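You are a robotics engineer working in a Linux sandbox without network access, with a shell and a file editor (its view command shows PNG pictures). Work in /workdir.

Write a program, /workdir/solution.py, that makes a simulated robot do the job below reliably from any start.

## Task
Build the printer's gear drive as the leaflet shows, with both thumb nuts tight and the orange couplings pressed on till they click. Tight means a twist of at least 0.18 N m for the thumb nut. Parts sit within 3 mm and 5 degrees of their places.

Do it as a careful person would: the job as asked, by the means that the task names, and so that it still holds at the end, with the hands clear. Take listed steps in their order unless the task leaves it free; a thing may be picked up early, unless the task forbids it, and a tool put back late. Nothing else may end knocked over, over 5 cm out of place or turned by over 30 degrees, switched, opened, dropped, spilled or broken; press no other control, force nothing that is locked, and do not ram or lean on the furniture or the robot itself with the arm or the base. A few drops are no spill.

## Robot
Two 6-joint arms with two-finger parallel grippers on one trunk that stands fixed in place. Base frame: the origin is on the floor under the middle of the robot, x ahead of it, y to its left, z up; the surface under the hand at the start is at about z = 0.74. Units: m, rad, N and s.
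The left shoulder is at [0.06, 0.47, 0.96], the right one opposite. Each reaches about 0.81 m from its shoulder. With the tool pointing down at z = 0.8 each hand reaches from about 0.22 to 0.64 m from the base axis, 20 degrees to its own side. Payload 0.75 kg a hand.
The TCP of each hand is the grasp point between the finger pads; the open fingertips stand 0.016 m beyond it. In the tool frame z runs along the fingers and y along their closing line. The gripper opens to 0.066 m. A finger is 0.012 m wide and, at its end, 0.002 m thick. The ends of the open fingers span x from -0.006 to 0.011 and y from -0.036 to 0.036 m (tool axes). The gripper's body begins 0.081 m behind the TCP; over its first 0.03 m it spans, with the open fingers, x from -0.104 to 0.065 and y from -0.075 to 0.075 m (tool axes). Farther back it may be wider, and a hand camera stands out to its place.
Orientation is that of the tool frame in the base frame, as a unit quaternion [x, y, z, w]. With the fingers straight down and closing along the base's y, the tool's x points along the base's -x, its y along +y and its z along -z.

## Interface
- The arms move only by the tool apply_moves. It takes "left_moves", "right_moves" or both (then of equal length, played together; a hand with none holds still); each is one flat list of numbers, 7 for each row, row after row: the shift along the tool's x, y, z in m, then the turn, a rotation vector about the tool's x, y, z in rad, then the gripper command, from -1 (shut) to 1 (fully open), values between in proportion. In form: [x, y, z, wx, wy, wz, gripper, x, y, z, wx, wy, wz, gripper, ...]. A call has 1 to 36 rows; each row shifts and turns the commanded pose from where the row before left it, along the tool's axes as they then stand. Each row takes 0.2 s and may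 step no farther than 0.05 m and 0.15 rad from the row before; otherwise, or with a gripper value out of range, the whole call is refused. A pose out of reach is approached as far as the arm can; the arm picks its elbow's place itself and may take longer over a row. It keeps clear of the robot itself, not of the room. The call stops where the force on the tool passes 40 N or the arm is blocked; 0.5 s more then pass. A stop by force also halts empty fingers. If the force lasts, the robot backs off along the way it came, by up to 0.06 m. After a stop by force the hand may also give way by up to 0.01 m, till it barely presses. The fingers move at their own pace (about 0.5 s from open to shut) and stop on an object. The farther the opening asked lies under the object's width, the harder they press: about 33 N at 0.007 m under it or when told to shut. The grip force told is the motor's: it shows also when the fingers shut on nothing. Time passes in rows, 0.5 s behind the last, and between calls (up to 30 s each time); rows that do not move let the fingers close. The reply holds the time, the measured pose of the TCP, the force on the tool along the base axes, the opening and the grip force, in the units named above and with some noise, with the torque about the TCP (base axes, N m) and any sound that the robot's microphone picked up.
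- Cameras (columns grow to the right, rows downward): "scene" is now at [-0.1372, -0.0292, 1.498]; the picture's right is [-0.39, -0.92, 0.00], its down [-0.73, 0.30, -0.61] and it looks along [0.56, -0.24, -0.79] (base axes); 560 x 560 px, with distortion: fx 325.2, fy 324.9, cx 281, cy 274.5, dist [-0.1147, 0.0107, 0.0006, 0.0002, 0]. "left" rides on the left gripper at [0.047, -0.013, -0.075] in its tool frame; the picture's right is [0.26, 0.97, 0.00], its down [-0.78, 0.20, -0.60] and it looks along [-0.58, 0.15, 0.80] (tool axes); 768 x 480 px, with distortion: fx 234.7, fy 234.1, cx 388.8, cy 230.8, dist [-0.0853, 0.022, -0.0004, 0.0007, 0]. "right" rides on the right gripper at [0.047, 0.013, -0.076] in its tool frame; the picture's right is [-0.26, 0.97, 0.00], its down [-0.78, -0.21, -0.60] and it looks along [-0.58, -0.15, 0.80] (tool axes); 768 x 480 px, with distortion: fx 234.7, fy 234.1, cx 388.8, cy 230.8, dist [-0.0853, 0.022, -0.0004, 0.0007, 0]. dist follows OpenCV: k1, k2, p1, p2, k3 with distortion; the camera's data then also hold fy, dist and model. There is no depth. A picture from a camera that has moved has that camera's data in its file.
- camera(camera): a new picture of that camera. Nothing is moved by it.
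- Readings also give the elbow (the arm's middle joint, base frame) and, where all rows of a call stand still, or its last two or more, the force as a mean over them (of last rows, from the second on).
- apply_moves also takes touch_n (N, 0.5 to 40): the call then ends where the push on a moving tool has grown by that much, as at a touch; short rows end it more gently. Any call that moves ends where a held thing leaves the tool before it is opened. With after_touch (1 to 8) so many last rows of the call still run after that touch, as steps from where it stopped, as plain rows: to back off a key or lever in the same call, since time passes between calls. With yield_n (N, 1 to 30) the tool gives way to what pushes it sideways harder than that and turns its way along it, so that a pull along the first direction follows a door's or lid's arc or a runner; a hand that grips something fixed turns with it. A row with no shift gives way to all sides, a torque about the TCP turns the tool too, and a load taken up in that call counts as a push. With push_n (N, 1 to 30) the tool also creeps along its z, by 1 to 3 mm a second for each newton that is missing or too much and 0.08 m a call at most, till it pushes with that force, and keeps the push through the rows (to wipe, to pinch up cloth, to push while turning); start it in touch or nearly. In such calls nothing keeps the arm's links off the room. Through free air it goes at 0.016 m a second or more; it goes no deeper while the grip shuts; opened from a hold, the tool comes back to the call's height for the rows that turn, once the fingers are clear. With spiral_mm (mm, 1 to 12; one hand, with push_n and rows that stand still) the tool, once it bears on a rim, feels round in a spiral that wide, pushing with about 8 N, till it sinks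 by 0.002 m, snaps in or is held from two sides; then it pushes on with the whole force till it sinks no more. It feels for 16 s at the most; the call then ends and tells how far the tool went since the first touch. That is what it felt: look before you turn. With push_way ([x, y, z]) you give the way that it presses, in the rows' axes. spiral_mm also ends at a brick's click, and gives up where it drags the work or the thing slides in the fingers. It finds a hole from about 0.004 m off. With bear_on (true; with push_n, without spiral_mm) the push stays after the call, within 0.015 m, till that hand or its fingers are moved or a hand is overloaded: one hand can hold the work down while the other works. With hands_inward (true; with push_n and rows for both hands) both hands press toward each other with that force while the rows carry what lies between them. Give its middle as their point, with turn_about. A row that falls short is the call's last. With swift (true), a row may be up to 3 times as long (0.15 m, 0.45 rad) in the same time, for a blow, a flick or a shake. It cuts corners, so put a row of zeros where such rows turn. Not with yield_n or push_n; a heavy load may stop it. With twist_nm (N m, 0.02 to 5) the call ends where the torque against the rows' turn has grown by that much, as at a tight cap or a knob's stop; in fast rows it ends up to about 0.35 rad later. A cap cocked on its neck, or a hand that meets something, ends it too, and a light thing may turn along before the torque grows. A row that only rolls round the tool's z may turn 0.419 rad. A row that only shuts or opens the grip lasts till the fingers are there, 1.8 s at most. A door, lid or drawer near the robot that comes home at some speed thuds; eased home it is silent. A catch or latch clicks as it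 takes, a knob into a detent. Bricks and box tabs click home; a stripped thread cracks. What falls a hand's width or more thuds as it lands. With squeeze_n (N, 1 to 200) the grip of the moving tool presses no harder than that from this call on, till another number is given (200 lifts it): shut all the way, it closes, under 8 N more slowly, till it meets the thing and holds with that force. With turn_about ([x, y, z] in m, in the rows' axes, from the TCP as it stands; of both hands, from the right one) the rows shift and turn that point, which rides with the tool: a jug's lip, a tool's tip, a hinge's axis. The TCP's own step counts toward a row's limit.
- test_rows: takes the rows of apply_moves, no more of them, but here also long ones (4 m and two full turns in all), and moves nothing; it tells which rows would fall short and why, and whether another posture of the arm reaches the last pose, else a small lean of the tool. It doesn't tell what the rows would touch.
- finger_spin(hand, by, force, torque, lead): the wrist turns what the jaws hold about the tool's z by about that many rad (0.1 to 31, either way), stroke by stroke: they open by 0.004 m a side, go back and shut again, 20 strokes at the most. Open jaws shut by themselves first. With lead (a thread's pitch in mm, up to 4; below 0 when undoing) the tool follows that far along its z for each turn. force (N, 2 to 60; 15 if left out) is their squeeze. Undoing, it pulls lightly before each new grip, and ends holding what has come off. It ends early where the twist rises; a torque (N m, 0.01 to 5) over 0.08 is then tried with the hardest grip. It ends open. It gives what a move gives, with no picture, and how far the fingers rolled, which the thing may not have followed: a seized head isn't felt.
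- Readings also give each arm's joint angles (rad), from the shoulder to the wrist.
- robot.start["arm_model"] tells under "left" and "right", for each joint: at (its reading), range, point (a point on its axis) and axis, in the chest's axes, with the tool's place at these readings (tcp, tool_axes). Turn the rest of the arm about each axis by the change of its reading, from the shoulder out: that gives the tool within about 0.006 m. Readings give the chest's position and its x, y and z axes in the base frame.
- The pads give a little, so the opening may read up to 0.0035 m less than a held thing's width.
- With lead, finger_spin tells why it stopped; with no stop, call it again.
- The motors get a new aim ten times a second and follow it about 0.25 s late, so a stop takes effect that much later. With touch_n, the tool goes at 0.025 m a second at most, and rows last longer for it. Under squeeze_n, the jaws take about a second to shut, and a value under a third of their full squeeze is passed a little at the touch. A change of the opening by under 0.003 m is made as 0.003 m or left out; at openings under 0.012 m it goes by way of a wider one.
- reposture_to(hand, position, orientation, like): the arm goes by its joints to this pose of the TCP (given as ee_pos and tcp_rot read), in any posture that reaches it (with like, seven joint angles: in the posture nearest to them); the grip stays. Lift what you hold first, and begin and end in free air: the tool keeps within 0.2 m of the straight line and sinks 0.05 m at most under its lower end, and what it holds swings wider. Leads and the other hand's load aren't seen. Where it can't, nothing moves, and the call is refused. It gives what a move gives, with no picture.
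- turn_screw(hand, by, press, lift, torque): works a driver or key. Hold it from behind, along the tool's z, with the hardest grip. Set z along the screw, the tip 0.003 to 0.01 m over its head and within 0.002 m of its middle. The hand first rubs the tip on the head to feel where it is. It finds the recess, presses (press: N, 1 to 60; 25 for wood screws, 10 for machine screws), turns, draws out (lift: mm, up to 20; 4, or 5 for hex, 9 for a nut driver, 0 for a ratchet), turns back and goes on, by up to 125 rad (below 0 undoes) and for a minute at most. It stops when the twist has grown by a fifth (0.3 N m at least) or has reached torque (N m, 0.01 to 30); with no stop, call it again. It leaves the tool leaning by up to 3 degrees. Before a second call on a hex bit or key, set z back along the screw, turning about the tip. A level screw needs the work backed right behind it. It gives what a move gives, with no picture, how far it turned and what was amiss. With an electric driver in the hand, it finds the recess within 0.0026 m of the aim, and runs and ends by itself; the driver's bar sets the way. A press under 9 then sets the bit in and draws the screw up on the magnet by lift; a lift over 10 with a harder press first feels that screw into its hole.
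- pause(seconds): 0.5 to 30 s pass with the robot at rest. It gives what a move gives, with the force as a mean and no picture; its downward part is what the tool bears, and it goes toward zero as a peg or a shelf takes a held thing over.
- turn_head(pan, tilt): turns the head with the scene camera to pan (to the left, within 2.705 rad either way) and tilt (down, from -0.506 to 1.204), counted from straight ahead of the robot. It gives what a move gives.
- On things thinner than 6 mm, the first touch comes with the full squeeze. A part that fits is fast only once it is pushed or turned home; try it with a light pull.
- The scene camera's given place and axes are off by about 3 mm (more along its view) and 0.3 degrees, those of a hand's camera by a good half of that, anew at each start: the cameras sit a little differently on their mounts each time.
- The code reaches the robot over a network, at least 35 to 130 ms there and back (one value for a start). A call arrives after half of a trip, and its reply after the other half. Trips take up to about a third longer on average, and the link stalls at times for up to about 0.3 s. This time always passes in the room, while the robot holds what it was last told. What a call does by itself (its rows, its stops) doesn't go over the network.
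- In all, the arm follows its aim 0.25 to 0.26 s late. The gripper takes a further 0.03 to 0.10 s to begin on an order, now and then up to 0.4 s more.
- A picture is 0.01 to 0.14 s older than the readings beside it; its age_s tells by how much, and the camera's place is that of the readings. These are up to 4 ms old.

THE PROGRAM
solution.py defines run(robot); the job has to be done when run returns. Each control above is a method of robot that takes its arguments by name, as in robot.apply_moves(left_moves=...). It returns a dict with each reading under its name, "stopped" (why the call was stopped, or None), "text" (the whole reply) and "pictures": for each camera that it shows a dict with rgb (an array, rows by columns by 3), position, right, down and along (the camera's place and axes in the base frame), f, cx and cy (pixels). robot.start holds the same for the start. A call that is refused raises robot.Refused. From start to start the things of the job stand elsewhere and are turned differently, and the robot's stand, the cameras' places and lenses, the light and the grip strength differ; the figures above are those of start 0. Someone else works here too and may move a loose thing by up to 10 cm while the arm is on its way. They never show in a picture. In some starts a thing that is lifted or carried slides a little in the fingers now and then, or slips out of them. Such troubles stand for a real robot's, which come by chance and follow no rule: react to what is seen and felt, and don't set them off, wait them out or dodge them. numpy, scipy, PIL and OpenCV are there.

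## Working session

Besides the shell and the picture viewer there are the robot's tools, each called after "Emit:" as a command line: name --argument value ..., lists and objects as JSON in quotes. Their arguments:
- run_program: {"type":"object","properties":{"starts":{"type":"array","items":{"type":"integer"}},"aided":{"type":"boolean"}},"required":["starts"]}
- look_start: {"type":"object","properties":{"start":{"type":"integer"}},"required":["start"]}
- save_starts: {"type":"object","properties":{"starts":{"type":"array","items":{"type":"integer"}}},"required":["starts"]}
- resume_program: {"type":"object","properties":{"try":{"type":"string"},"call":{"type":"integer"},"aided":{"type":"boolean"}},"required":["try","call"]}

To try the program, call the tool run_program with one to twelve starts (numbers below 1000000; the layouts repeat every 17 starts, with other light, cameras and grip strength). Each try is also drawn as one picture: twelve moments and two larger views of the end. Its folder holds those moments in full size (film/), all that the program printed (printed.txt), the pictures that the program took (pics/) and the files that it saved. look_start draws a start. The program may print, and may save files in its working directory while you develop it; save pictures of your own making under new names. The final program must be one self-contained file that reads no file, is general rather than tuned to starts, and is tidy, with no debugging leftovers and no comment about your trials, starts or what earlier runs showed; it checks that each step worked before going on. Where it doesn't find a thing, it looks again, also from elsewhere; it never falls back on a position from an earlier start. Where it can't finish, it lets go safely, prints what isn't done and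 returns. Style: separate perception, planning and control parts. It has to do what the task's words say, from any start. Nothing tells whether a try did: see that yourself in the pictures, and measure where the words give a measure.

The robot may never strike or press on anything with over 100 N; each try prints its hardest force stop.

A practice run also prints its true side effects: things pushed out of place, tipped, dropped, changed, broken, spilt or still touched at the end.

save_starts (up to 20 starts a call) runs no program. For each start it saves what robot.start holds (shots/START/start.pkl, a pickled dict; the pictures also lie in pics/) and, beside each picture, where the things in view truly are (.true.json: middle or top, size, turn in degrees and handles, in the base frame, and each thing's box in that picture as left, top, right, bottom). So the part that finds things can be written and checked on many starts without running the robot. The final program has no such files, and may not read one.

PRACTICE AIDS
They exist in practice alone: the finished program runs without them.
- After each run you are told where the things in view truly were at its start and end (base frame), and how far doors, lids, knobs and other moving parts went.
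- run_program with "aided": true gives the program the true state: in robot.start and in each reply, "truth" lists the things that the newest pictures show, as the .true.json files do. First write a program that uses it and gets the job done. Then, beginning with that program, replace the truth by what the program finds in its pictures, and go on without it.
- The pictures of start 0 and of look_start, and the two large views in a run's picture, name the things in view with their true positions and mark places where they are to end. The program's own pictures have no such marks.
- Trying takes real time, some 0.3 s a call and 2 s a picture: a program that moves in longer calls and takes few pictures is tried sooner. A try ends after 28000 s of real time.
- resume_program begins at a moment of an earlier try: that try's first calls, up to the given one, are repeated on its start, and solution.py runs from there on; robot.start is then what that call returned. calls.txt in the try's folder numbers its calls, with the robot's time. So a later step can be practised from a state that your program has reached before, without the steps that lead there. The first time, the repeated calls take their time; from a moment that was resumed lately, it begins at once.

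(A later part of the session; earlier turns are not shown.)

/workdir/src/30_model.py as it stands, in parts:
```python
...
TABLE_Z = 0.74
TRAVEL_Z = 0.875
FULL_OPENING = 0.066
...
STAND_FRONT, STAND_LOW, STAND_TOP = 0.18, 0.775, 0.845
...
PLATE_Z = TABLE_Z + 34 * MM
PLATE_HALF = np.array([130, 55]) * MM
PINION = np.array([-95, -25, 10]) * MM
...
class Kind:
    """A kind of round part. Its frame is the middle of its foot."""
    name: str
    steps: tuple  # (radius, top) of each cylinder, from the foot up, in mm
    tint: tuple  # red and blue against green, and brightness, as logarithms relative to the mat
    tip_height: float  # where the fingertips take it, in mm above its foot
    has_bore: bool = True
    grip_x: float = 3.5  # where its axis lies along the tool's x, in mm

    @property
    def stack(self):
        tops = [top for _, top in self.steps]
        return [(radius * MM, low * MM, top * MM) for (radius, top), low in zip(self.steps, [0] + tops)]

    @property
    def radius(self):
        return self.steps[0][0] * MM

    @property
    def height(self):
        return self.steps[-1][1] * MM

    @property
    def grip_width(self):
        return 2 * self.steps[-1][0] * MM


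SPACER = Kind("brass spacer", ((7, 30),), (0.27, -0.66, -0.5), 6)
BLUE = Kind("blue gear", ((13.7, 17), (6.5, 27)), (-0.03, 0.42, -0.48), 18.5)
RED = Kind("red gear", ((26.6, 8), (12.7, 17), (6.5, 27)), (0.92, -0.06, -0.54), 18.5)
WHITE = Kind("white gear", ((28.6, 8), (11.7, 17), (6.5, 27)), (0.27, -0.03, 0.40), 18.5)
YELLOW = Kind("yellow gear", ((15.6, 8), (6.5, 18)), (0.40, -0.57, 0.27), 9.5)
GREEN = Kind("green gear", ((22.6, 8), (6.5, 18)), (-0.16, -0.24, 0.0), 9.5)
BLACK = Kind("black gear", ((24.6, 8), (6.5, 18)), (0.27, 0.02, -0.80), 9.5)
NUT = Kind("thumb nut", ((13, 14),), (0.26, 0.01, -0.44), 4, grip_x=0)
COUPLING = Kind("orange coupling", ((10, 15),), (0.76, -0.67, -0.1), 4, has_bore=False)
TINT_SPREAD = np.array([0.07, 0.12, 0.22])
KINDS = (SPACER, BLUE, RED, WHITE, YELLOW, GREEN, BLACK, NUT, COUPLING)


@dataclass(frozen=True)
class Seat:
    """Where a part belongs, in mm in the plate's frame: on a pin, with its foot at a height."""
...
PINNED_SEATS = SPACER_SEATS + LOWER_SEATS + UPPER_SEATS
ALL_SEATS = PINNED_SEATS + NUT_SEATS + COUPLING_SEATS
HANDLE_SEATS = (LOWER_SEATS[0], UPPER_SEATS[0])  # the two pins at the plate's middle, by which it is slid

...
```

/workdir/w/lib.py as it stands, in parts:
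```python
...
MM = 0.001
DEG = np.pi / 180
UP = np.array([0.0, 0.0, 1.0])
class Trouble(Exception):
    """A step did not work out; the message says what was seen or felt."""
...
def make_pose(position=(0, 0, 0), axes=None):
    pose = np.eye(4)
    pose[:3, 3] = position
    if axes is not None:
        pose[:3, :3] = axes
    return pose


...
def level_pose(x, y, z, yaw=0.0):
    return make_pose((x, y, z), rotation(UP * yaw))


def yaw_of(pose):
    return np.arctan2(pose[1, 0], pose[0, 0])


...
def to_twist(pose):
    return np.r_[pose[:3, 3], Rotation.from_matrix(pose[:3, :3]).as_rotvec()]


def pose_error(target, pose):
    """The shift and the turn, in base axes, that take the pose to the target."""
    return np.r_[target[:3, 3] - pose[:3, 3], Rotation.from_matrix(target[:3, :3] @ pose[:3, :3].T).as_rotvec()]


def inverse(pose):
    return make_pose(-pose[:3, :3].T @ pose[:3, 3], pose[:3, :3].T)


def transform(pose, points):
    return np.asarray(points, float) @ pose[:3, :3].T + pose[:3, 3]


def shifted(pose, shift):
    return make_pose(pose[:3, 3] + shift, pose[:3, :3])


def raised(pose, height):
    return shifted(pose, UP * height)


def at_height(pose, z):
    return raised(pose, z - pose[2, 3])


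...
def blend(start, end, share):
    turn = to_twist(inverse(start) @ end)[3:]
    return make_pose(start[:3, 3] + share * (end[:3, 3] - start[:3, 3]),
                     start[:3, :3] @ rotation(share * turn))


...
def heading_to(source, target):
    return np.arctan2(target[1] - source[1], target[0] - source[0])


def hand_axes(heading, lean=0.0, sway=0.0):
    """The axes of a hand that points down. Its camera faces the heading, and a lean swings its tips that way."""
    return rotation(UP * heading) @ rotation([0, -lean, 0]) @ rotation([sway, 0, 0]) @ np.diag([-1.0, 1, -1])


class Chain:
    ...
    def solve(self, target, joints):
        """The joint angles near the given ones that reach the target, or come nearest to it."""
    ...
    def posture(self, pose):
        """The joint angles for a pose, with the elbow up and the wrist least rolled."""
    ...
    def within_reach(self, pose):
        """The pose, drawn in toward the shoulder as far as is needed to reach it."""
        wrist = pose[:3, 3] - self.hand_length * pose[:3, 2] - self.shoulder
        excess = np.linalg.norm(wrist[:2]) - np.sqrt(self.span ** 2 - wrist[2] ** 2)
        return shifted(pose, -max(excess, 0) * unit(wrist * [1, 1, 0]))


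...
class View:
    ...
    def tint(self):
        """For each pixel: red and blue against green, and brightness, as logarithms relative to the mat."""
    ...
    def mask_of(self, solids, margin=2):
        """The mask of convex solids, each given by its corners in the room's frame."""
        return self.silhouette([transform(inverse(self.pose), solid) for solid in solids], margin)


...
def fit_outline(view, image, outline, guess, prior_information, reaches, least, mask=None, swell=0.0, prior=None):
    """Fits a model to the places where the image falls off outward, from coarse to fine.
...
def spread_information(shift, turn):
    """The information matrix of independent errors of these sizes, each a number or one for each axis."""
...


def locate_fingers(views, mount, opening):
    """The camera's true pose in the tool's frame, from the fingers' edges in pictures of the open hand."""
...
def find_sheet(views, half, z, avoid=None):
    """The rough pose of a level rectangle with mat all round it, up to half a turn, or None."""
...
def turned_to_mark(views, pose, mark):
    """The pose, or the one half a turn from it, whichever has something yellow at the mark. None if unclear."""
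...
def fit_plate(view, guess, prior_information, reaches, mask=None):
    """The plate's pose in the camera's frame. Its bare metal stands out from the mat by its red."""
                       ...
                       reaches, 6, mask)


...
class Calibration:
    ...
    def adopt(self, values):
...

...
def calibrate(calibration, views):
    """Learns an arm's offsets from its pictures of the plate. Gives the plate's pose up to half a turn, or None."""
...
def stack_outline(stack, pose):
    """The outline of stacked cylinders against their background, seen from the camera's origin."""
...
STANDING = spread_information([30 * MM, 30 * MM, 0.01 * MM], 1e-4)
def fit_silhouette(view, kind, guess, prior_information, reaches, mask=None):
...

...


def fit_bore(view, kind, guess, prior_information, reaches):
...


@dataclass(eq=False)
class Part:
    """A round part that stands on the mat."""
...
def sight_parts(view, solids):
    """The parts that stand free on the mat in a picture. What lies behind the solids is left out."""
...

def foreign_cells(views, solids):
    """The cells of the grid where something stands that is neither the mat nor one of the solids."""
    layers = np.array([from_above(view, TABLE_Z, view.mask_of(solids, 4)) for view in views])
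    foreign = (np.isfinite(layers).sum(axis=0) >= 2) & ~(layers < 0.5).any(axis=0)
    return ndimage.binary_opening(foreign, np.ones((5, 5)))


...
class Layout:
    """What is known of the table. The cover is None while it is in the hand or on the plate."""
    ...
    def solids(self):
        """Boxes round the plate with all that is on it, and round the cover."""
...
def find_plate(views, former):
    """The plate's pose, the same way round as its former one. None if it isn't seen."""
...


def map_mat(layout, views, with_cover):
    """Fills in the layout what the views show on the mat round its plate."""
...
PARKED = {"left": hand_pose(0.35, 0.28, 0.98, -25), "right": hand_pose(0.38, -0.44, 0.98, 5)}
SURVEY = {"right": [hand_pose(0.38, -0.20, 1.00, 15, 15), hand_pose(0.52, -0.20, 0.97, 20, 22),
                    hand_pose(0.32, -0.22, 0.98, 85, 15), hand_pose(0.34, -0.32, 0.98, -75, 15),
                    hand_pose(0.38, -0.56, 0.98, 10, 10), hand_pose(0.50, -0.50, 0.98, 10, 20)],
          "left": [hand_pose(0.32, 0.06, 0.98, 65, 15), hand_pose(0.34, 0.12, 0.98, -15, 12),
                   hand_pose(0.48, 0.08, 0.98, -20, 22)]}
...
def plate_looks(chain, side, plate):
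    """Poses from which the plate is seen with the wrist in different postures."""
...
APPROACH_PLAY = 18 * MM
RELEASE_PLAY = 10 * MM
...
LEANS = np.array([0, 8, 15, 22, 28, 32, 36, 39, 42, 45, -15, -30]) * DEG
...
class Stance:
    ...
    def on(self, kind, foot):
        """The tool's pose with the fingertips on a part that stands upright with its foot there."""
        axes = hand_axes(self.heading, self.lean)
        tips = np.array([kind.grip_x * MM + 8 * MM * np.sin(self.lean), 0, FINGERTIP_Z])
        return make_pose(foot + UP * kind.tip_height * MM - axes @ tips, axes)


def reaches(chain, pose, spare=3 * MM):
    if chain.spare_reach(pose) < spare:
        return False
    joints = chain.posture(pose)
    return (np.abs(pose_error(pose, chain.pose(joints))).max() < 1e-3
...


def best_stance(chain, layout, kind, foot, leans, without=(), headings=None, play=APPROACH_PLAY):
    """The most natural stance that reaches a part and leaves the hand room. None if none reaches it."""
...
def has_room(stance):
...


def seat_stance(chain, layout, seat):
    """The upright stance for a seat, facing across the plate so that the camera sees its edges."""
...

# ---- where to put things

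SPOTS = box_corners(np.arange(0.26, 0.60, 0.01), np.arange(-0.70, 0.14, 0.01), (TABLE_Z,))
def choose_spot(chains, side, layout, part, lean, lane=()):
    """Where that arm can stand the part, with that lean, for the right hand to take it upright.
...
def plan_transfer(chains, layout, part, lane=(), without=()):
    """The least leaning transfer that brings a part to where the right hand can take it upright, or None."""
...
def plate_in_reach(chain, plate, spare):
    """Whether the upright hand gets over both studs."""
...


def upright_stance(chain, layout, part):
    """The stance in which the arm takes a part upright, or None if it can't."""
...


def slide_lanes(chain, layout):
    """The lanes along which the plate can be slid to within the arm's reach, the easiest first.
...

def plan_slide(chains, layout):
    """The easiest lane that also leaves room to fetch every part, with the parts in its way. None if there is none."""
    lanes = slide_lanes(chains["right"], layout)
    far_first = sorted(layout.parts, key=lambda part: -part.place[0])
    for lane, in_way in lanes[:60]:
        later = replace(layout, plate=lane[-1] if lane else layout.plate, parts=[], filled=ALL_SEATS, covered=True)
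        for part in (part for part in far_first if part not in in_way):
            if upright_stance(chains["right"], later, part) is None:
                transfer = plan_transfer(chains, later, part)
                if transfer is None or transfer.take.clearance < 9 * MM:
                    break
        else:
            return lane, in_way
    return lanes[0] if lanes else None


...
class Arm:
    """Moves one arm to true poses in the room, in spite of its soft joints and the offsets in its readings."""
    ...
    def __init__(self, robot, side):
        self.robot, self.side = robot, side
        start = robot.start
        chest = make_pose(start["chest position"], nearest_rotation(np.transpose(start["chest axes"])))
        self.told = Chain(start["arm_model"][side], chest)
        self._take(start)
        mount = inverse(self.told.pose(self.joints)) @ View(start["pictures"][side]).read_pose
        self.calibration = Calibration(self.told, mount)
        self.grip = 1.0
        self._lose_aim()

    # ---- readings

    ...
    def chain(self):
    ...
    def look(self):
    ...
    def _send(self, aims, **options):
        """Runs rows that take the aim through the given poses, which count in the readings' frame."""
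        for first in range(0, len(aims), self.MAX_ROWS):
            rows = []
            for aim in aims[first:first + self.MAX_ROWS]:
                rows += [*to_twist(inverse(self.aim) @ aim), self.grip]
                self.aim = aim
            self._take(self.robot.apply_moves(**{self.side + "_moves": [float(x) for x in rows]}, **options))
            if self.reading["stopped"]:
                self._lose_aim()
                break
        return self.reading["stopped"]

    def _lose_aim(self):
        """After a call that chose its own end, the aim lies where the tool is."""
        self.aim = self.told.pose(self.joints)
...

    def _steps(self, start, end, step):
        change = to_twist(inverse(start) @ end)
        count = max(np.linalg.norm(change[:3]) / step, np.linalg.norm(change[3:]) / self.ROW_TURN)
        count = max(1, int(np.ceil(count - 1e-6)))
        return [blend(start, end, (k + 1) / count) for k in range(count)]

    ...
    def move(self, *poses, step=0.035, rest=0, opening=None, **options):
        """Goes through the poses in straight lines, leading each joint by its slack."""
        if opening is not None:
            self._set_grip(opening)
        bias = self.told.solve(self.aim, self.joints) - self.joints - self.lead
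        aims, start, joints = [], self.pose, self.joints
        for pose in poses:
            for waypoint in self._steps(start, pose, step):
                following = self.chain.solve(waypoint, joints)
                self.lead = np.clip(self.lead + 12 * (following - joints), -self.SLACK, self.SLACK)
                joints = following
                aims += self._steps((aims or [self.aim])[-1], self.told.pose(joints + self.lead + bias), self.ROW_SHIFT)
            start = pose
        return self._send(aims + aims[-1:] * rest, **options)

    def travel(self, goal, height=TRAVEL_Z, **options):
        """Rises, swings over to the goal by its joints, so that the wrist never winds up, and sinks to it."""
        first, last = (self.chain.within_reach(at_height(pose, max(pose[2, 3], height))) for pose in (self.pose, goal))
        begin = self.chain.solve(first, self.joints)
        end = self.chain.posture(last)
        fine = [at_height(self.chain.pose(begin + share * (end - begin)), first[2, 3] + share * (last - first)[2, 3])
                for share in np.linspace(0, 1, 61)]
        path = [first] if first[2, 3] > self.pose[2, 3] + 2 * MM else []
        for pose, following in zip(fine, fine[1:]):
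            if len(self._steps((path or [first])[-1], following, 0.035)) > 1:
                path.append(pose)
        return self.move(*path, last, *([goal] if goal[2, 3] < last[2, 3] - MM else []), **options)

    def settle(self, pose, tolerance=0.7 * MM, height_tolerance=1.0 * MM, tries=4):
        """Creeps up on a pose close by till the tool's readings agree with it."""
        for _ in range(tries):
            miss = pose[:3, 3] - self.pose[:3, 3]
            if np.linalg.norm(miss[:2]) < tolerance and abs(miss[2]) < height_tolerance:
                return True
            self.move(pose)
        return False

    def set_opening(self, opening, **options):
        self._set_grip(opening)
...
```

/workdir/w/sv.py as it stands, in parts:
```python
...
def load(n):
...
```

```bash
cd /workdir; python3 - <<'E'
s=open('src/62_grasps.py').read()
i=s.index("def plan_slide")
s=s[:i]+'''def fetching_room(chains, layout, part):
    """The room that the hand has when it fetches the part; below zero if it can't."""
    stance = upright_stance(chains["right"], layout, part)
    transfer = None if stance else plan_transfer(chains, layout, part)
    return stance.clearance if stance else transfer.take.clearance if transfer else -1.0


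def plan_slide(chains, layout):
    """The easiest lane that also leaves room to fetch every part, with the parts in its way. None if there is none."""
    lanes = slide_lanes(chains["right"], layout)
    finished = replace(layout, parts=[], filled=ALL_SEATS, covered=True)
    no_plate = replace(finished, plate=shifted(layout.plate, (2, 0, 0)))
    needs = {part: min(9 * MM, fetching_room(chains, no_plate, part) - MM)
             for part in sorted(layout.parts, key=lambda part: -part.place[0])}
    for lane, in_way in lanes[:60]:
        later = replace(finished, plate=lane[-1] if lane else layout.plate)
        if all(fetching_room(chains, later, part) >= need for part, need in needs.items() if part not in in_way):
            return lane, in_way
    return lanes[0] if lanes else None
'''
s=s.replace('''        return make_pose(foot + UP * kind.tip_height * MM - axes @ tips, axes)
''','''        return make_pose(foot + UP * kind.tip_height * MM - axes @ tips, axes)

    def way_out(self, kind, foot):
        """The step that raises the hand by one: straight up, or back along the fingers from under the stand."""
        fingers = hand_axes(self.heading, self.lean)[:, 2]
        return fingers / fingers[2] if foot[0] < STAND_FRONT + kind.radius + 15 * MM else UP
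''')
s=s.replace('''# ---- where to put things
''','''def handle_stance(chain, layout):
    """The stance in which the fingers close on the plate's two middle pins, and the point between these."""
    first, second = (transform(layout.plate, np.r_[seat.place, 0] * MM) for seat in HANDLE_SEATS)
    headings = heading_to(first, second) + np.array([-90, 90]) * DEG
    return best_stance(chain, layout, HANDLE, (first + second) / 2, LEANS[:4], HANDLE_SEATS, headings)


def cover_stance(chain, layout):
    """The stance that takes the cover across its flanges and can also hold it over the plate, the right way round."""
    options = []
    for turn in (0, np.pi):
        take = best_stance(chain, replace(layout, cover=None), COVER, at_height(layout.cover, TABLE_Z)[:3, 3],
                           [0], headings=[yaw_of(layout.cover) + turn], play=FULL_OPENING - COVER.grip_width)
        put = make_pose(transform(layout.plate, UP * 0.07), hand_axes(yaw_of(layout.plate) + turn))
        if has_room(take) and reaches(chain, put):
            rolls = (chain.posture(pose)[5] for pose in (take.on(COVER, layout.cover[:3, 3]), put))
            options.append((sum(map(abs, rolls)), take))
    return min(options, key=lambda option: option[0])[1] if options else None


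# ---- where to put things
''')
open('src/62_grasps.py','w').write(s)

s=open('src/30_model.py').read()
s=s.replace('''KINDS = (SPACER, BLUE, RED, WHITE, YELLOW, GREEN, BLACK, NUT, COUPLING)
''','''KINDS = (SPACER, BLUE, RED, WHITE, YELLOW, GREEN, BLACK, NUT, COUPLING)
# To the fingers, the cover and the two pins by which the plate is slid are like round parts of these sizes.
COVER = Kind("cover", ((28, 11),), (), 2, has_bore=False)
HANDLE = Kind("plate's middle pins", ((17, 34),), (), 13, has_bore=False)
''')
s=s.replace("  # the two pins at the plate's middle, by which it is slid","")
open('src/30_model.py','w').write(s)

s=open('src/50_parts.py').read()
s=s.replace('''@dataclass(eq=False)
class Part:''','''def fit_held(view, kind, guess):
    """A part between the fingers, by what shows against any background: its bore, or else its colour."""
    if kind.has_bore:
        return fit_bore(view, kind, guess, STANDING, (3, 2, 2))
    return fit_outline(view, view.tint[..., 0] - view.tint[..., 1], lambda pose: stack_outline(kind.stack, pose),
                       guess, STANDING, (3, 2, 2), 0.3, swell=1.0)


@dataclass(eq=False)
class Part:''')
s=s.replace('''def foreign_cells(''','''def locate_part(view, part, solids):
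    """The exact place of a part in a close picture, or None if it doesn't stand about where it is thought to."""
    near = [seen.place for seen in sight_parts(view, solids)
            if seen.kind is part.kind and np.linalg.norm(seen.place - part.place) < 20 * MM]
    guess = level_pose(*(near[0] if near else part.place), TABLE_Z)
    fit = fit_silhouette(view, part.kind, inverse(view.pose) @ guess, STANDING, (12, 6, 3, 2), view.mask_of(solids))
    place = (view.pose @ fit.pose)[:2, 3]
    print('   locate', len(near), fit.inliers, fit.expected, (guess[:2, 3] - part.place) / MM, (place - guess[:2, 3]) / MM)  # dev
    sure = fit.inliers >= 15 and fit.support > (0.4 if near else 0.6)
    return place if sure and np.linalg.norm(place - guess[:2, 3]) < 8 * MM else None


def foreign_cells(''')
open('src/50_parts.py','w').write(s)

s=open('src/70_arm.py').read()
s=s.replace('''        self.grip = 1.0
        self._lose_aim()
''','''        self.grip = 1.0
        self.sag = np.zeros(6)
        self._lose_aim()
''')
s=s.replace('''            if self.reading["stopped"]:
                self._lose_aim()
                break
        return self.reading["stopped"]
''','''            if self.reading["stopped"]:
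                self._lose_aim()
                if "torque grew" not in self.reading["stopped"]:
                    raise Trouble(f"the {self.side} arm {self.reading['stopped']}")
                break
        return self.reading["stopped"]
''')
s=s.replace('''    def _steps(self''','''    @property
    def _bias(self):
        """How far each joint's aim lies from the joint, apart from its lead."""
        return self.told.solve(self.aim, self.joints) - self.joints - self.lead

    def _steps(self''')
s=s.replace("        bias = self.told.solve(self.aim, self.joints) - self.joints - self.lead\n        aims, start, joints = [], self.pose, self.joints","        aims, start, joints, bias = [], self.pose, self.joints, self._bias")
s=s.replace('''        return self.move(*path, last, *([goal] if goal[2, 3] < last[2, 3] - MM else []), **options)
''','''        self.move(*path, last, *([goal] if goal[2, 3] < last[2, 3] - MM else []), **options)
        self.sag = self._bias

    def park(self):
        if np.linalg.norm(pose_error(PARKED[self.side], self.pose)[:3]) > 0.04:
            self.travel(PARKED[self.side])

    def ease(self):
        """Takes the aim back to where it would hold the hand in free air, so that the hand no longer presses."""
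        self.lead = np.zeros(6)
        self._send(self._steps(self.aim, self.told.pose(self.joints + self.sag), 0.02))
''')
open('src/70_arm.py','w').write(s)
E
cat > src/80_job.py <<'E'
# =============================================================================
# The job
# =============================================================================

@dataclass
class Hold:
    """What a hand holds: its kind, its pose in the tool's frame, and the hand's lean to it."""
    arm: Arm
    kind: Kind
    pose: np.ndarray
    lean: float = 0.0

    def tool_at(self, frame, heading):
        """The tool's pose that puts a round part at the frame, with the camera facing the heading."""
        natural = make_pose(axes=hand_axes(heading, self.lean)) @ self.pose
        return frame @ level_pose(0, 0, 0, yaw_of(natural) - yaw_of(frame)) @ inverse(self.pose)

    def offset_from(self, frame):
        """Where the held thing is, in the frame."""
        return (inverse(frame) @ self.arm.pose @ self.pose)[:3, 3]


class Bench:
    """Looks the table over, and takes up and puts down what stands on it."""

    def __init__(self, robot):
        self.arms = {side: Arm(robot, side) for side in ("right", "left")}
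        self.layout = None
        self.hold = None

    @property
    def chains(self):
        return {side: arm.chain for side, arm in self.arms.items()}

    def use(self, side):
        """Gives one arm, with the other out of its way."""
        self.arms["left" if side == "right" else "right"].park()
        return self.arms[side]

    # ---- looking

    def look_from(self, side, poses):
        arm, views = self.use(side), []
        for pose in poses:
            arm.travel(pose, rest=2, opening=FULL_OPENING)
            views.append(arm.look())
        return views

    def first_survey(self):
        """Calibrates both arms on the plate, and maps the table."""
        plate, views = None, []
        for side, arm in self.arms.items():
            wide = self.look_from(side, SURVEY[side])
            calibration = arm.calibration
            calibration.finger_mount, _ = locate_fingers(wide, calibration.told_mount, arm.opening)
            calibration.adopt(calibration.values)
            for some in (wide[:2], wide[:1], wide[1:2], wide):
                plate = find_sheet(some, PLATE_HALF, PLATE_Z) if plate is None else plate
            if plate is None:
                raise Trouble("the plate is not in sight")
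            close = self.look_from(side, plate_looks(arm.chain, side, plate))
            found = calibrate(calibration, close + wide)
            if found is None:
                raise Trouble(f"the {side} camera's pictures of the plate do not agree")
            print('cal', side, calibration.values / DEG, found[:2, 3] / MM, yaw_of(found) / DEG)  # dev
            plate = found if side == "right" else plate
            views += wide + close
        plate = turned_to_mark(views, plate, PINION)
        if plate is None:
            raise Trouble("the plate's pinion is not in sight")
        self.layout = Layout(plate, None, [], [])
        map_mat(self.layout, views, with_cover=True)

    def survey(self):
        """Maps the table anew, as things may have been moved or dropped."""
        if self.layout is None:
            return self.first_survey()
        views = self.look_from("left", SURVEY["left"]) + self.look_from("right", SURVEY["right"])
        plate = find_plate(views, self.layout.plate)
        if plate is None:
            raise Trouble("the plate is not in sight")
        self.layout.plate = plate
        for view in self.look_from("right", plate_looks(self.chains["right"], "right", plate)[:2]):
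            self.locate_plate(view, roughly_known=True)
            views.append(view)
        map_mat(self.layout, views, with_cover=not self.layout.covered)

    def locate_plate(self, view, mask=None, roughly_known=False):
        """The plate's pose as this picture has it, which is the truest for a hand in this posture."""
        guess = inverse(view.pose) @ self.layout.plate
        if roughly_known:
            fit = fit_plate(view, guess, spread_information([0.02, 0.02, 0.003], [0.02, 0.02, 0.15]),
                            (30, 20, 12, 6, 3, 2, 2), mask)
        else:
            fit = fit_plate(view, guess, spread_information(4 * MM, 0.02), (10, 6, 3, 2, 2), mask)
        plate = view.pose @ fit.pose
        print('   plate', fit.inliers, fit.expected, to_twist(inverse(self.layout.plate) @ plate) / MM)  # dev
        if fit.inliers < 40 or fit.support < 0.6:
            raise Trouble("the plate is not where it was")
        self.layout.plate = level_pose(*plate[:2, 3], PLATE_Z, yaw_of(plate))
        return plate

    # ---- taking up and putting down

    @staticmethod
    def close_on(arm, kind, goal, way=UP):
        """Lowers the open fingers to the goal and shuts them on a thing of that kind."""
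        for height in (12 * MM, 4 * MM, 0):
            arm.move(shifted(goal, way * height))
            if arm.pose[2, 3] > goal[2, 3] + height + 7 * MM:
                raise Trouble(f"the fingers met something above the {kind.name}")
        arm.settle(goal)
        print('   at', pose_error(goal, arm.pose) / MM, arm.force)  # dev
        arm.set_opening(0)
        print('   shut', arm.opening / MM)  # dev
        if abs(arm.opening + 1.3 * MM - kind.grip_width) > 2.5 * MM:
            raise Trouble(f"the fingers shut to {arm.opening / MM:.0f} mm, which does not fit the {kind.name}")

    def pick_up(self, side, part, stance):
        arm, kind = self.use(side), part.kind
        print(' pick', side, kind.name, part.place / MM, stance.heading / DEG, stance.lean / DEG, stance.clearance / MM, arm.reading['clock'])  # dev
        way = stance.way_out(kind, part.place)
        above = way * (kind.height - kind.tip_height * MM + 25 * MM)
        arm.travel(shifted(stance.on(kind, part.pose[:3, 3]), above), rest=2, opening=kind.grip_width + APPROACH_PLAY)
        place = locate_part(arm.look(), part, self.layout.solids())
        if place is None:
            raise Trouble(f"the {kind.name} is not where it was seen")
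        part.place = place
        self.close_on(arm, kind, stance.on(kind, part.pose[:3, 3]), way)
        self.hold = Hold(arm, kind, inverse(arm.pose) @ part.pose, stance.lean)
        self.layout.parts.remove(part)
        if side == "right" and stance.lean == 0:
            view = arm.look()
            outline = fit_silhouette(view, kind, inverse(view.pose) @ part.pose, STANDING, (6, 3, 2))
            fit = fit_held(view, kind, outline.pose)
            print('   held', self.hold.pose[:3, 3] / MM, outline.inliers, outline.expected, (arm.calibration.mount @ outline.pose)[:3, 3] / MM, fit.inliers, fit.expected, (arm.calibration.mount @ fit.pose)[:3, 3] / MM)  # dev
            self.hold.pose = arm.calibration.mount @ fit.pose
        arm.move(shifted(arm.pose, above))

    def put_down(self, spot, stance):
        hold, arm = self.hold, self.hold.arm
        goal = hold.tool_at(make_pose(spot), stance.heading)
        arm.travel(raised(goal, 20 * MM))
        for height in (8 * MM, 3 * MM, 0.5 * MM):
            arm.move(raised(goal, height))
        print('   put', spot[:2] / MM, hold.offset_from(make_pose(spot)) / MM, arm.force, arm.opening / MM)  # dev
        self.layout.parts.append(Part(hold.kind, (arm.pose @ hold.pose)[:2, 3]))
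        self.let_go(APPROACH_PLAY)

    def let_go(self, play):
        """Opens the fingers by that play, and raises them clear of what they held."""
        arm, kind = self.hold.arm, self.hold.kind
        arm.set_opening(kind.grip_width + play)
        self.hold = None
        arm.move(raised(arm.pose, kind.height - kind.tip_height * MM + 15 * MM), step=0.02)

    def bring_near(self, part, lane=()):
        """Stands a part where the right hand can take it upright, clear of the plate's lane."""
        transfer = plan_transfer(self.chains, self.layout, part, lane)
        if transfer is None:
            raise Trouble(f"no hand gets at the {part.kind.name}")
        self.pick_up(transfer.side, part, transfer.take)
        self.put_down(transfer.spot, transfer.put)

    def fetch(self, kind):
        """Takes a part of that kind upright into the right hand."""
        for _ in range(3):
            parts = [part for part in self.layout.parts if part.kind is kind]
            if not parts:
                raise Trouble(f"no {kind.name} is in sight")
            for part in parts:
                stance = upright_stance(self.chains["right"], self.layout, part)
                if stance:
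                    return self.pick_up("right", part, stance)
            self.bring_near(max(parts, key=lambda part: fetching_room(self.chains, self.layout, part)))
        raise Trouble(f"the {kind.name} could not be brought within reach")

    def free_hands(self):
        """After trouble: puts down what is still held, and raises the hands."""
        if self.hold and self.hold.arm.opening < self.hold.kind.grip_width - 6 * MM:
            self.hold = None
        if self.hold:
            arm = self.hold.arm
            arm.ease()
            part = Part(self.hold.kind, arm.pose[:2, 3])
            goal = choose_spot(self.chains, arm.side, self.layout, part, self.hold.lean)
            self.put_down(*goal)
        for arm in self.arms.values():
            if arm.pose[2, 3] < TRAVEL_Z - 0.01:
                arm.ease()
                arm.set_opening(max(arm.opening + RELEASE_PLAY, 0.02) if arm.grip == -1 else arm.opening)
                arm.move(arm.chain.within_reach(at_height(arm.pose, TRAVEL_Z)))
E
cat > src/85_steps.py <<'E'
class Assembly(Bench):
    """The leaflet's steps."""

    ATTEMPTS = 4

    # ---- bringing the plate within reach

    def place_plate(self):
        """Slides the plate, if need be, to where the right hand gets at all of it."""
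        plan = plan_slide(self.chains, self.layout)
        if plan is None:
            raise Trouble("there is no room to slide the plate within reach")
        lane, in_way = plan
        if not lane:
            return
        print(' slide', (lane[-1] - self.layout.plate)[:2, 3] / MM, [p.kind.name for p in in_way])  # dev
        for part in in_way:
            self.bring_near(part, lane)
        for _ in range(3):
            self.slide_plate(lane[-1])
            miss = pose_error(lane[-1], self.layout.plate)
            print(' slid', miss / MM)  # dev
            if np.linalg.norm(miss[:2]) < 12 * MM and plate_in_reach(self.chains["right"], self.layout.plate, 8 * MM):
                return
        raise Trouble("the plate did not follow the hand")

    def slide_plate(self, goal):
        arm = self.use("right")
        stance = handle_stance(arm.chain, self.layout)
        if stance is None:
            raise Trouble("the plate is out of reach")
        middle = np.r_[np.mean([seat.place for seat in HANDLE_SEATS], axis=0), 0] * MM
        arm.travel(raised(stance.on(HANDLE, transform(self.layout.plate, middle)), 45 * MM), rest=2,
                   opening=HANDLE.grip_width + APPROACH_PLAY)
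        plate = self.locate_plate(arm.look())
        self.close_on(arm, HANDLE, stance.on(HANDLE, transform(plate, middle)))
        start = arm.pose
        end = goal @ inverse(self.layout.plate) @ start
        count = int(np.ceil(np.linalg.norm(pose_error(end, start)[:3]) / (12 * MM)))
        for share in np.r_[1:count + 1, count] / count:
            arm.move(blend(start, end, share), step=6 * MM)
            print('   drag', pose_error(blend(start, end, share), arm.pose) / MM, arm.force, (arm.aim - arm.told.pose(arm.joints))[:3, 3] / MM)  # dev
        moved = arm.pose @ inverse(start) @ self.layout.plate
        self.layout.plate = level_pose(*moved[:2, 3], PLATE_Z, yaw_of(moved))
        arm.ease()
        arm.set_opening(HANDLE.grip_width + APPROACH_PLAY)
        arm.move(raised(arm.pose, 70 * MM), rest=2)
        self.locate_plate(arm.look(), roughly_known=True)

    # ---- round parts onto their pins

    def engage(self, seat, depth, least):
        """Threads the held part onto its pin by at least that much. Gives the pin's frame and the hand's heading."""
        hold, arm = self.hold, self.hold.arm
        stance = seat_stance(arm.chain, self.layout, seat)
        if stance is None:
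            raise Trouble(f"the place of the {seat.name} is out of reach")
        top = make_pose(np.r_[seat.place, seat.pin_top] * MM)
        arm.travel(raised(hold.tool_at(self.layout.plate @ top, stance.heading), 22 * MM))
        for _ in range(4):
            arm.move(raised(hold.tool_at(self.layout.plate @ top, stance.heading), 12 * MM), rest=2)
            view = arm.look()
            pin = self.locate_plate(view) @ top
            self.check_hold(view)
            over = hold.tool_at(pin, stance.heading)
            for height in (7 * MM, 4.5 * MM, 3 * MM):
                arm.move(raised(over, height))
                if height < 5 * MM and np.linalg.norm(hold.offset_from(pin)[:2]) < 0.7 * MM:
                    break
            before = hold.offset_from(pin)  # dev
            arm.move(raised(over, -depth), step=3 * MM)
            print('   engage', before / MM, hold.offset_from(pin) / MM, arm.force)  # dev
            if hold.offset_from(pin)[2] < -least:
                return pin, stance.heading
            arm.move(raised(arm.pose, 16 * MM + depth))
        raise Trouble(f"the {seat.name} did not find its pin")

    def check_hold(self, view):
        hold = self.hold
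        expected = inverse(hold.arm.calibration.mount) @ hold.pose
        fit = fit_held(view, hold.kind, expected)
        slip = np.linalg.norm(fit.pose[:3, 3] - expected[:3, 3])
        print('   hold', fit.inliers, fit.expected, (hold.arm.calibration.mount @ fit.pose - hold.pose)[:3, 3] / MM, hold.arm.opening / MM)  # dev
        if fit.support < 0.3 or slip > 1.2 * MM:
            raise Trouble(f"the {hold.kind.name} has slid in the fingers")

    def set_on_pin(self, seat):
        """A spacer or a gear: down its pin, turning it to and fro where its teeth meet others."""
        self.fetch(seat.kind)
        hold, arm = self.hold, self.hold.arm
        pin, heading = self.engage(seat, 6 * MM, 3 * MM)
        bottom = (seat.foot - seat.pin_top) * MM
        for level in np.linspace(-6 * MM, bottom + 0.5 * MM, int(-bottom / (7 * MM)) + 1)[1:]:
            arm.move(raised(hold.tool_at(pin, heading), level), step=3 * MM)
            print('   down', level / MM, hold.offset_from(pin) / MM, arm.force)  # dev
            for turn in (0.12, -0.12, 0.25, -0.25, 0.12, -0.12):
                if hold.offset_from(pin)[2] < level + 2.5 * MM:
                    break
                arm.move(raised(hold.tool_at(pin, heading + turn), hold.offset_from(pin)[2] - MM))
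                print('   mesh', turn, hold.offset_from(pin) / MM, arm.force, arm.twist)  # dev
            if hold.offset_from(pin)[2] > level + 2.5 * MM:
                raise Trouble(f"the {seat.name} does not go down its pin")
        self.let_go(RELEASE_PLAY)
        self.layout.filled.append(seat)
        arm.move(raised(arm.pose, 15 * MM), rest=1); self.locate_plate(arm.look())  # dev

    # ---- the whole

    def attempt(self, name, step, *arguments):
        """Runs a step. After trouble it frees the hands, looks the table over again and begins the step anew."""
        for number in range(self.ATTEMPTS):
            try:
                if number or self.layout is None:
                    self.survey()
                    dev_layout(self)  # dev
                print(name, self.arms['right'].reading['clock'])  # dev
                return step(*arguments)
            except Trouble as trouble:
                print(f"{name}: {trouble}")
                self.free_hands()
        raise Trouble(f"{name} failed {self.ATTEMPTS} times")

    def steps(self):
        return ([("bringing the plate within reach", self.place_plate)]
                + [(seat.name, self.set_on_pin, seat) for seat in PINNED_SEATS])


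def run(robot):
    assembly = Assembly(robot)
    steps = assembly.steps()
    steps = dev_resume(assembly, robot, steps)  # dev
    try:
        while steps:
            dev_mark(assembly, steps)  # dev
            assembly.attempt(*steps[0])
            del steps[0]
    except Trouble as trouble:
        print(f"Stopped: {trouble}. Not done: {'; '.join(step[0] for step in steps)}.")
    for arm in assembly.arms.values():
        arm.park()
    dev_mark(assembly, steps)  # dev
E
cat > w/devtail.py <<'E'
import pickle, builtins, time, traceback, base64, zlib
np.set_printoptions(precision=2,suppress=True,linewidth=200)
_f=open('out.txt','w'); _calls=[0]; _marks={}
def print(*a): builtins.print(*[round(float(x),2) if isinstance(x,(float,np.floating)) else x for x in a],file=_f,flush=True)
class _Counted:
    def __init__(self,robot): self._r=robot; self.start=robot.start; self.Refused=robot.Refused
    def __getattr__(self,name):
        f=getattr(self._r,name)
        def call(**k):
            _calls[0]+=1; r=f(**k)
            if name=='camera': print('   #',_calls[0])
            if r.get('heard'): print('   HEARD',_calls[0],r.get('heard'))
            return r
        return call
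def dev_layout(a):
    L=a.layout; print('layout',L.plate[:2,3]/MM,yaw_of(L.plate)/DEG,'cover',None if L.cover is None else (L.cover[:2,3]/MM,round(yaw_of(L.cover)/DEG,1)),len(L.parts),'parts, least weight',min([p.weight for p in L.parts]+[9]))
def dev_state(a,steps):
    L=a.layout
    arms={s:dict(aim=m.aim,lead=m.lead,sag=m.sag,grip=m.grip,cal={k:getattr(m.calibration,k) for k in('told_mount','finger_mount','values','prior','posterior')}) for s,m in a.arms.items()}
    return dict(call=_calls[0],done=len(a.steps())-len(steps),arms=arms,layout=L and dict(plate=L.plate,cover=L.cover,parts=[(p.kind.name,p.place) for p in L.parts],filled=[s.name for s in L.filled],covered=L.covered,foreign=L.foreign.astype(np.float16)))
def dev_mark(a,steps):
    _marks[_calls[0]]=pickle.dumps(dev_state(a,steps)); pickle.dump(_marks,open('marks.pkl','wb')); print('MARK',_calls[0])
def dev_resume(a,robot,steps):
    for m in a.arms.values(): m.robot=_Counted(robot)
    if not RESUME: return steps[:LAST]
    st=pickle.loads(zlib.decompress(base64.b64decode(RESUME))); _calls[0]=st['call']
    for s,m in a.arms.items():
        d=st['arms'][s]; m.aim,m.lead,m.sag,m.grip=d['aim'],d['lead'],d['sag'],d['grip']
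        for k,v in d['cal'].items(): setattr(m.calibration,k,v)
        m.calibration.adopt(m.calibration.values)
    d=st['layout']; KN={k.name:k for k in KINDS}; SN={s.name:s for s in ALL_SEATS}
    a.layout=Layout(d['plate'],d['cover'],[Part(KN[n],p) for n,p in d['parts']],[SN[n] for n in d['filled']],d['covered'],d['foreign'].astype(float))
    return steps[st['done']:LAST]
_run=run
def run(robot):
    try: _run(robot)
    except Exception: print(traceback.format_exc())
E
cat > w/build.py <<'E'
"""build.py final | build.py [resume=RUN:CALL] [last=N] [extra files]"""
import glob,sys,pickle,base64,zlib,re
text='\n\n\n'.join(open(f).read().strip('\n') for f in sorted(glob.glob('/workdir/src/*.py')))+'\n'
clean=''.join(l for l in text.splitlines(True) if not l.rstrip().endswith('# dev'))
open('/workdir/w/lib.py','w').write(clean); open('/workdir/w/libd.py','w').write(text)
opt=dict(a.split('=') for a in sys.argv[1:] if '=' in a); files=[a for a in sys.argv[1:] if a.endswith('.py')]
if 'final' in sys.argv: out=clean
else:
    blob=''
    if 'resume' in opt:
        r,c=opt['resume'].split(':'); blob=base64.b64encode(zlib.compress(pickle.load(open(f'/workdir/runs/{r}/marks.pkl','rb'))[int(c)])).decode()
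    out=text+f'\n\nRESUME={blob!r}\nLAST={opt.get("last",None)}\n'+open('/workdir/w/devtail.py').read()+''.join('\n\n'+open(f).read() for f in files)
open('/workdir/solution.py','w').write(out); compile(out,'solution.py','exec')
E
python3 w/build.py; python3 -m pyflakes solution.py 2>&1 | head
```

```text
python3.13: No module named pyflakes
```

Emit:
run_program --starts '[0,1]' --aided true

```text
start 0: the program ran to its end; ended at 594 s after 466 calls; force stops 0; side effects: none; picture: runs/017_start0/film.png
truly, at the start (base frame, m): drive plate middle [0.464, -0.285, 0.778], turned -78.0 degrees; white double gear middle [0.297, 0.155, 0.753], turned -144.0 degrees; black drum gear middle [0.294, -0.563, 0.749], turned 156.0 degrees; yellow idler gear middle [0.449, 0.099, 0.749], turned 86.0 degrees; tall blue gear middle [0.392, -0.651, 0.753], turned 91.0 degrees; red double gear middle [0.586, -0.491, 0.753], turned 102.0 degrees; green fuser gear middle [0.501, -0.06, 0.749], turned -156.0 degrees; yellow idler gear middle [0.462, -0.459, 0.749], turned 85.0 degrees; gear cover middle [0.325, -0.264, 0.745], turned -87.0 degrees; brass spacer middle [0.49, 0.091, 0.755], turned 125.0 degrees; brass spacer middle [0.329, -0.068, 0.755], turned 129.0 degrees; thumb nut middle [0.339, 0.086, 0.747], turned -6.0 degrees; drive coupling middle [0.416, -0.111, 0.749], turned 46.0 degrees; thumb nut middle [0.244, -0.285, 0.747], turned 0.0 degrees; drive coupling middle [0.268, -0.625, 0.749], turned -152.0 degrees; leaflet middle [0.735, -0.213, 0.873], turned -91.0 degrees
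truly, at the end (base frame, m): drive plate middle [0.464, -0.286, 0.778], turned -78.0 degrees; white double gear middle [0.448, -0.217, 0.789], turned -81.0 degrees; black drum gear middle [0.444, -0.252, 0.794], turned -121.0 degrees; yellow idler gear middle [0.503, -0.367, 0.794], turned 26.0 degrees; tall blue gear middle [0.467, -0.296, 0.789], turned -174.0 degrees; red double gear middle [0.488, -0.329, 0.789], turned 127.0 degrees; green fuser gear middle [0.468, -0.355, 0.794], turned 170.0 degrees; yellow idler gear middle [0.478, -0.27, 0.794], turned -152.0 degrees; gear cover middle [0.325, -0.264, 0.745], turned -87.0 degrees; brass spacer middle [0.475, -0.398, 0.789], turned 31.0 degrees; brass spacer middle [0.452, -0.173, 0.789], turned 109.0 degrees; thumb nut middle [0.339, 0.086, 0.747], turned -6.0 degrees; drive coupling middle [0.416, -0.111, 0.749], turned 46.0 degrees; thumb nut middle [0.244, -0.285, 0.747], turned 0.0 degrees; drive coupling middle [0.268, -0.625, 0.749], turned -152.0 degrees; gear chart middle [0.746, -0.611, 0.816], turned -97.0 degrees

start 1: the program ran to its end; ended at 880 s after 689 calls; force stops 0; side effects: none; picture: runs/017_start1/film.png
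truly, at the start (base frame, m): drive plate middle [0.533, -0.224, 0.778], turned -98.0 degrees; white double gear middle [0.42, 0.209, 0.753], turned 122.0 degrees; black drum gear middle [0.382, -0.663, 0.749], turned -95.0 degrees; yellow idler gear middle [0.511, 0.008, 0.749], turned -135.0 degrees; tall blue gear middle [0.383, -0.543, 0.753], turned 52.0 degrees; red double gear middle [0.561, -0.509, 0.753], turned -56.0 degrees; green fuser gear middle [0.304, 0.1, 0.749], turned 116.0 degrees; yellow idler gear middle [0.569, -0.412, 0.749], turned -71.0 degrees; gear cover middle [0.399, -0.227, 0.745], turned -83.0 degrees; brass spacer middle [0.46, -0.023, 0.755], turned -30.0 degrees; brass spacer middle [0.523, -0.569, 0.755], turned 36.0 degrees; thumb nut middle [0.315, -0.113, 0.747], turned -171.0 degrees; drive coupling middle [0.537, -0.056, 0.749], turned 117.0 degrees; thumb nut middle [0.292, -0.51, 0.747], turned -22.0 degrees; drive coupling middle [0.344, -0.485, 0.749], turned -129.0 degrees
truly, at the end (base frame, m): drive plate middle [0.521, -0.319, 0.778], turned -104.0 degrees; white double gear middle [0.537, -0.251, 0.789], turned 68.0 degrees; black drum gear middle [0.518, -0.28, 0.794], turned -32.0 degrees; yellow idler gear middle [0.52, -0.409, 0.794], turned 162.0 degrees; tall blue gear middle [0.52, -0.33, 0.789], turned 113.0 degrees; red double gear middle [0.524, -0.369, 0.789], turned -54.0 degrees; green fuser gear middle [0.494, -0.384, 0.794], turned 60.0 degrees; yellow idler gear middle [0.541, -0.312, 0.794], turned -22.0 degrees; gear cover middle [0.399, -0.227, 0.745], turned -83.0 degrees; brass spacer middle [0.481, -0.426, 0.789], turned -61.0 degrees; brass spacer middle [0.56, -0.213, 0.789], turned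 77.0 degrees; thumb nut middle [0.315, -0.113, 0.747], turned -171.0 degrees; drive coupling middle [0.537, -0.056, 0.749], turned 117.0 degrees; thumb nut middle [0.292, -0.51, 0.747], turned -22.0 degrees; drive coupling middle [0.344, -0.485, 0.749], turned -129.0 degrees; gear chart middle [0.72, -0.629, 0.816], turned -88.0 degrees
```

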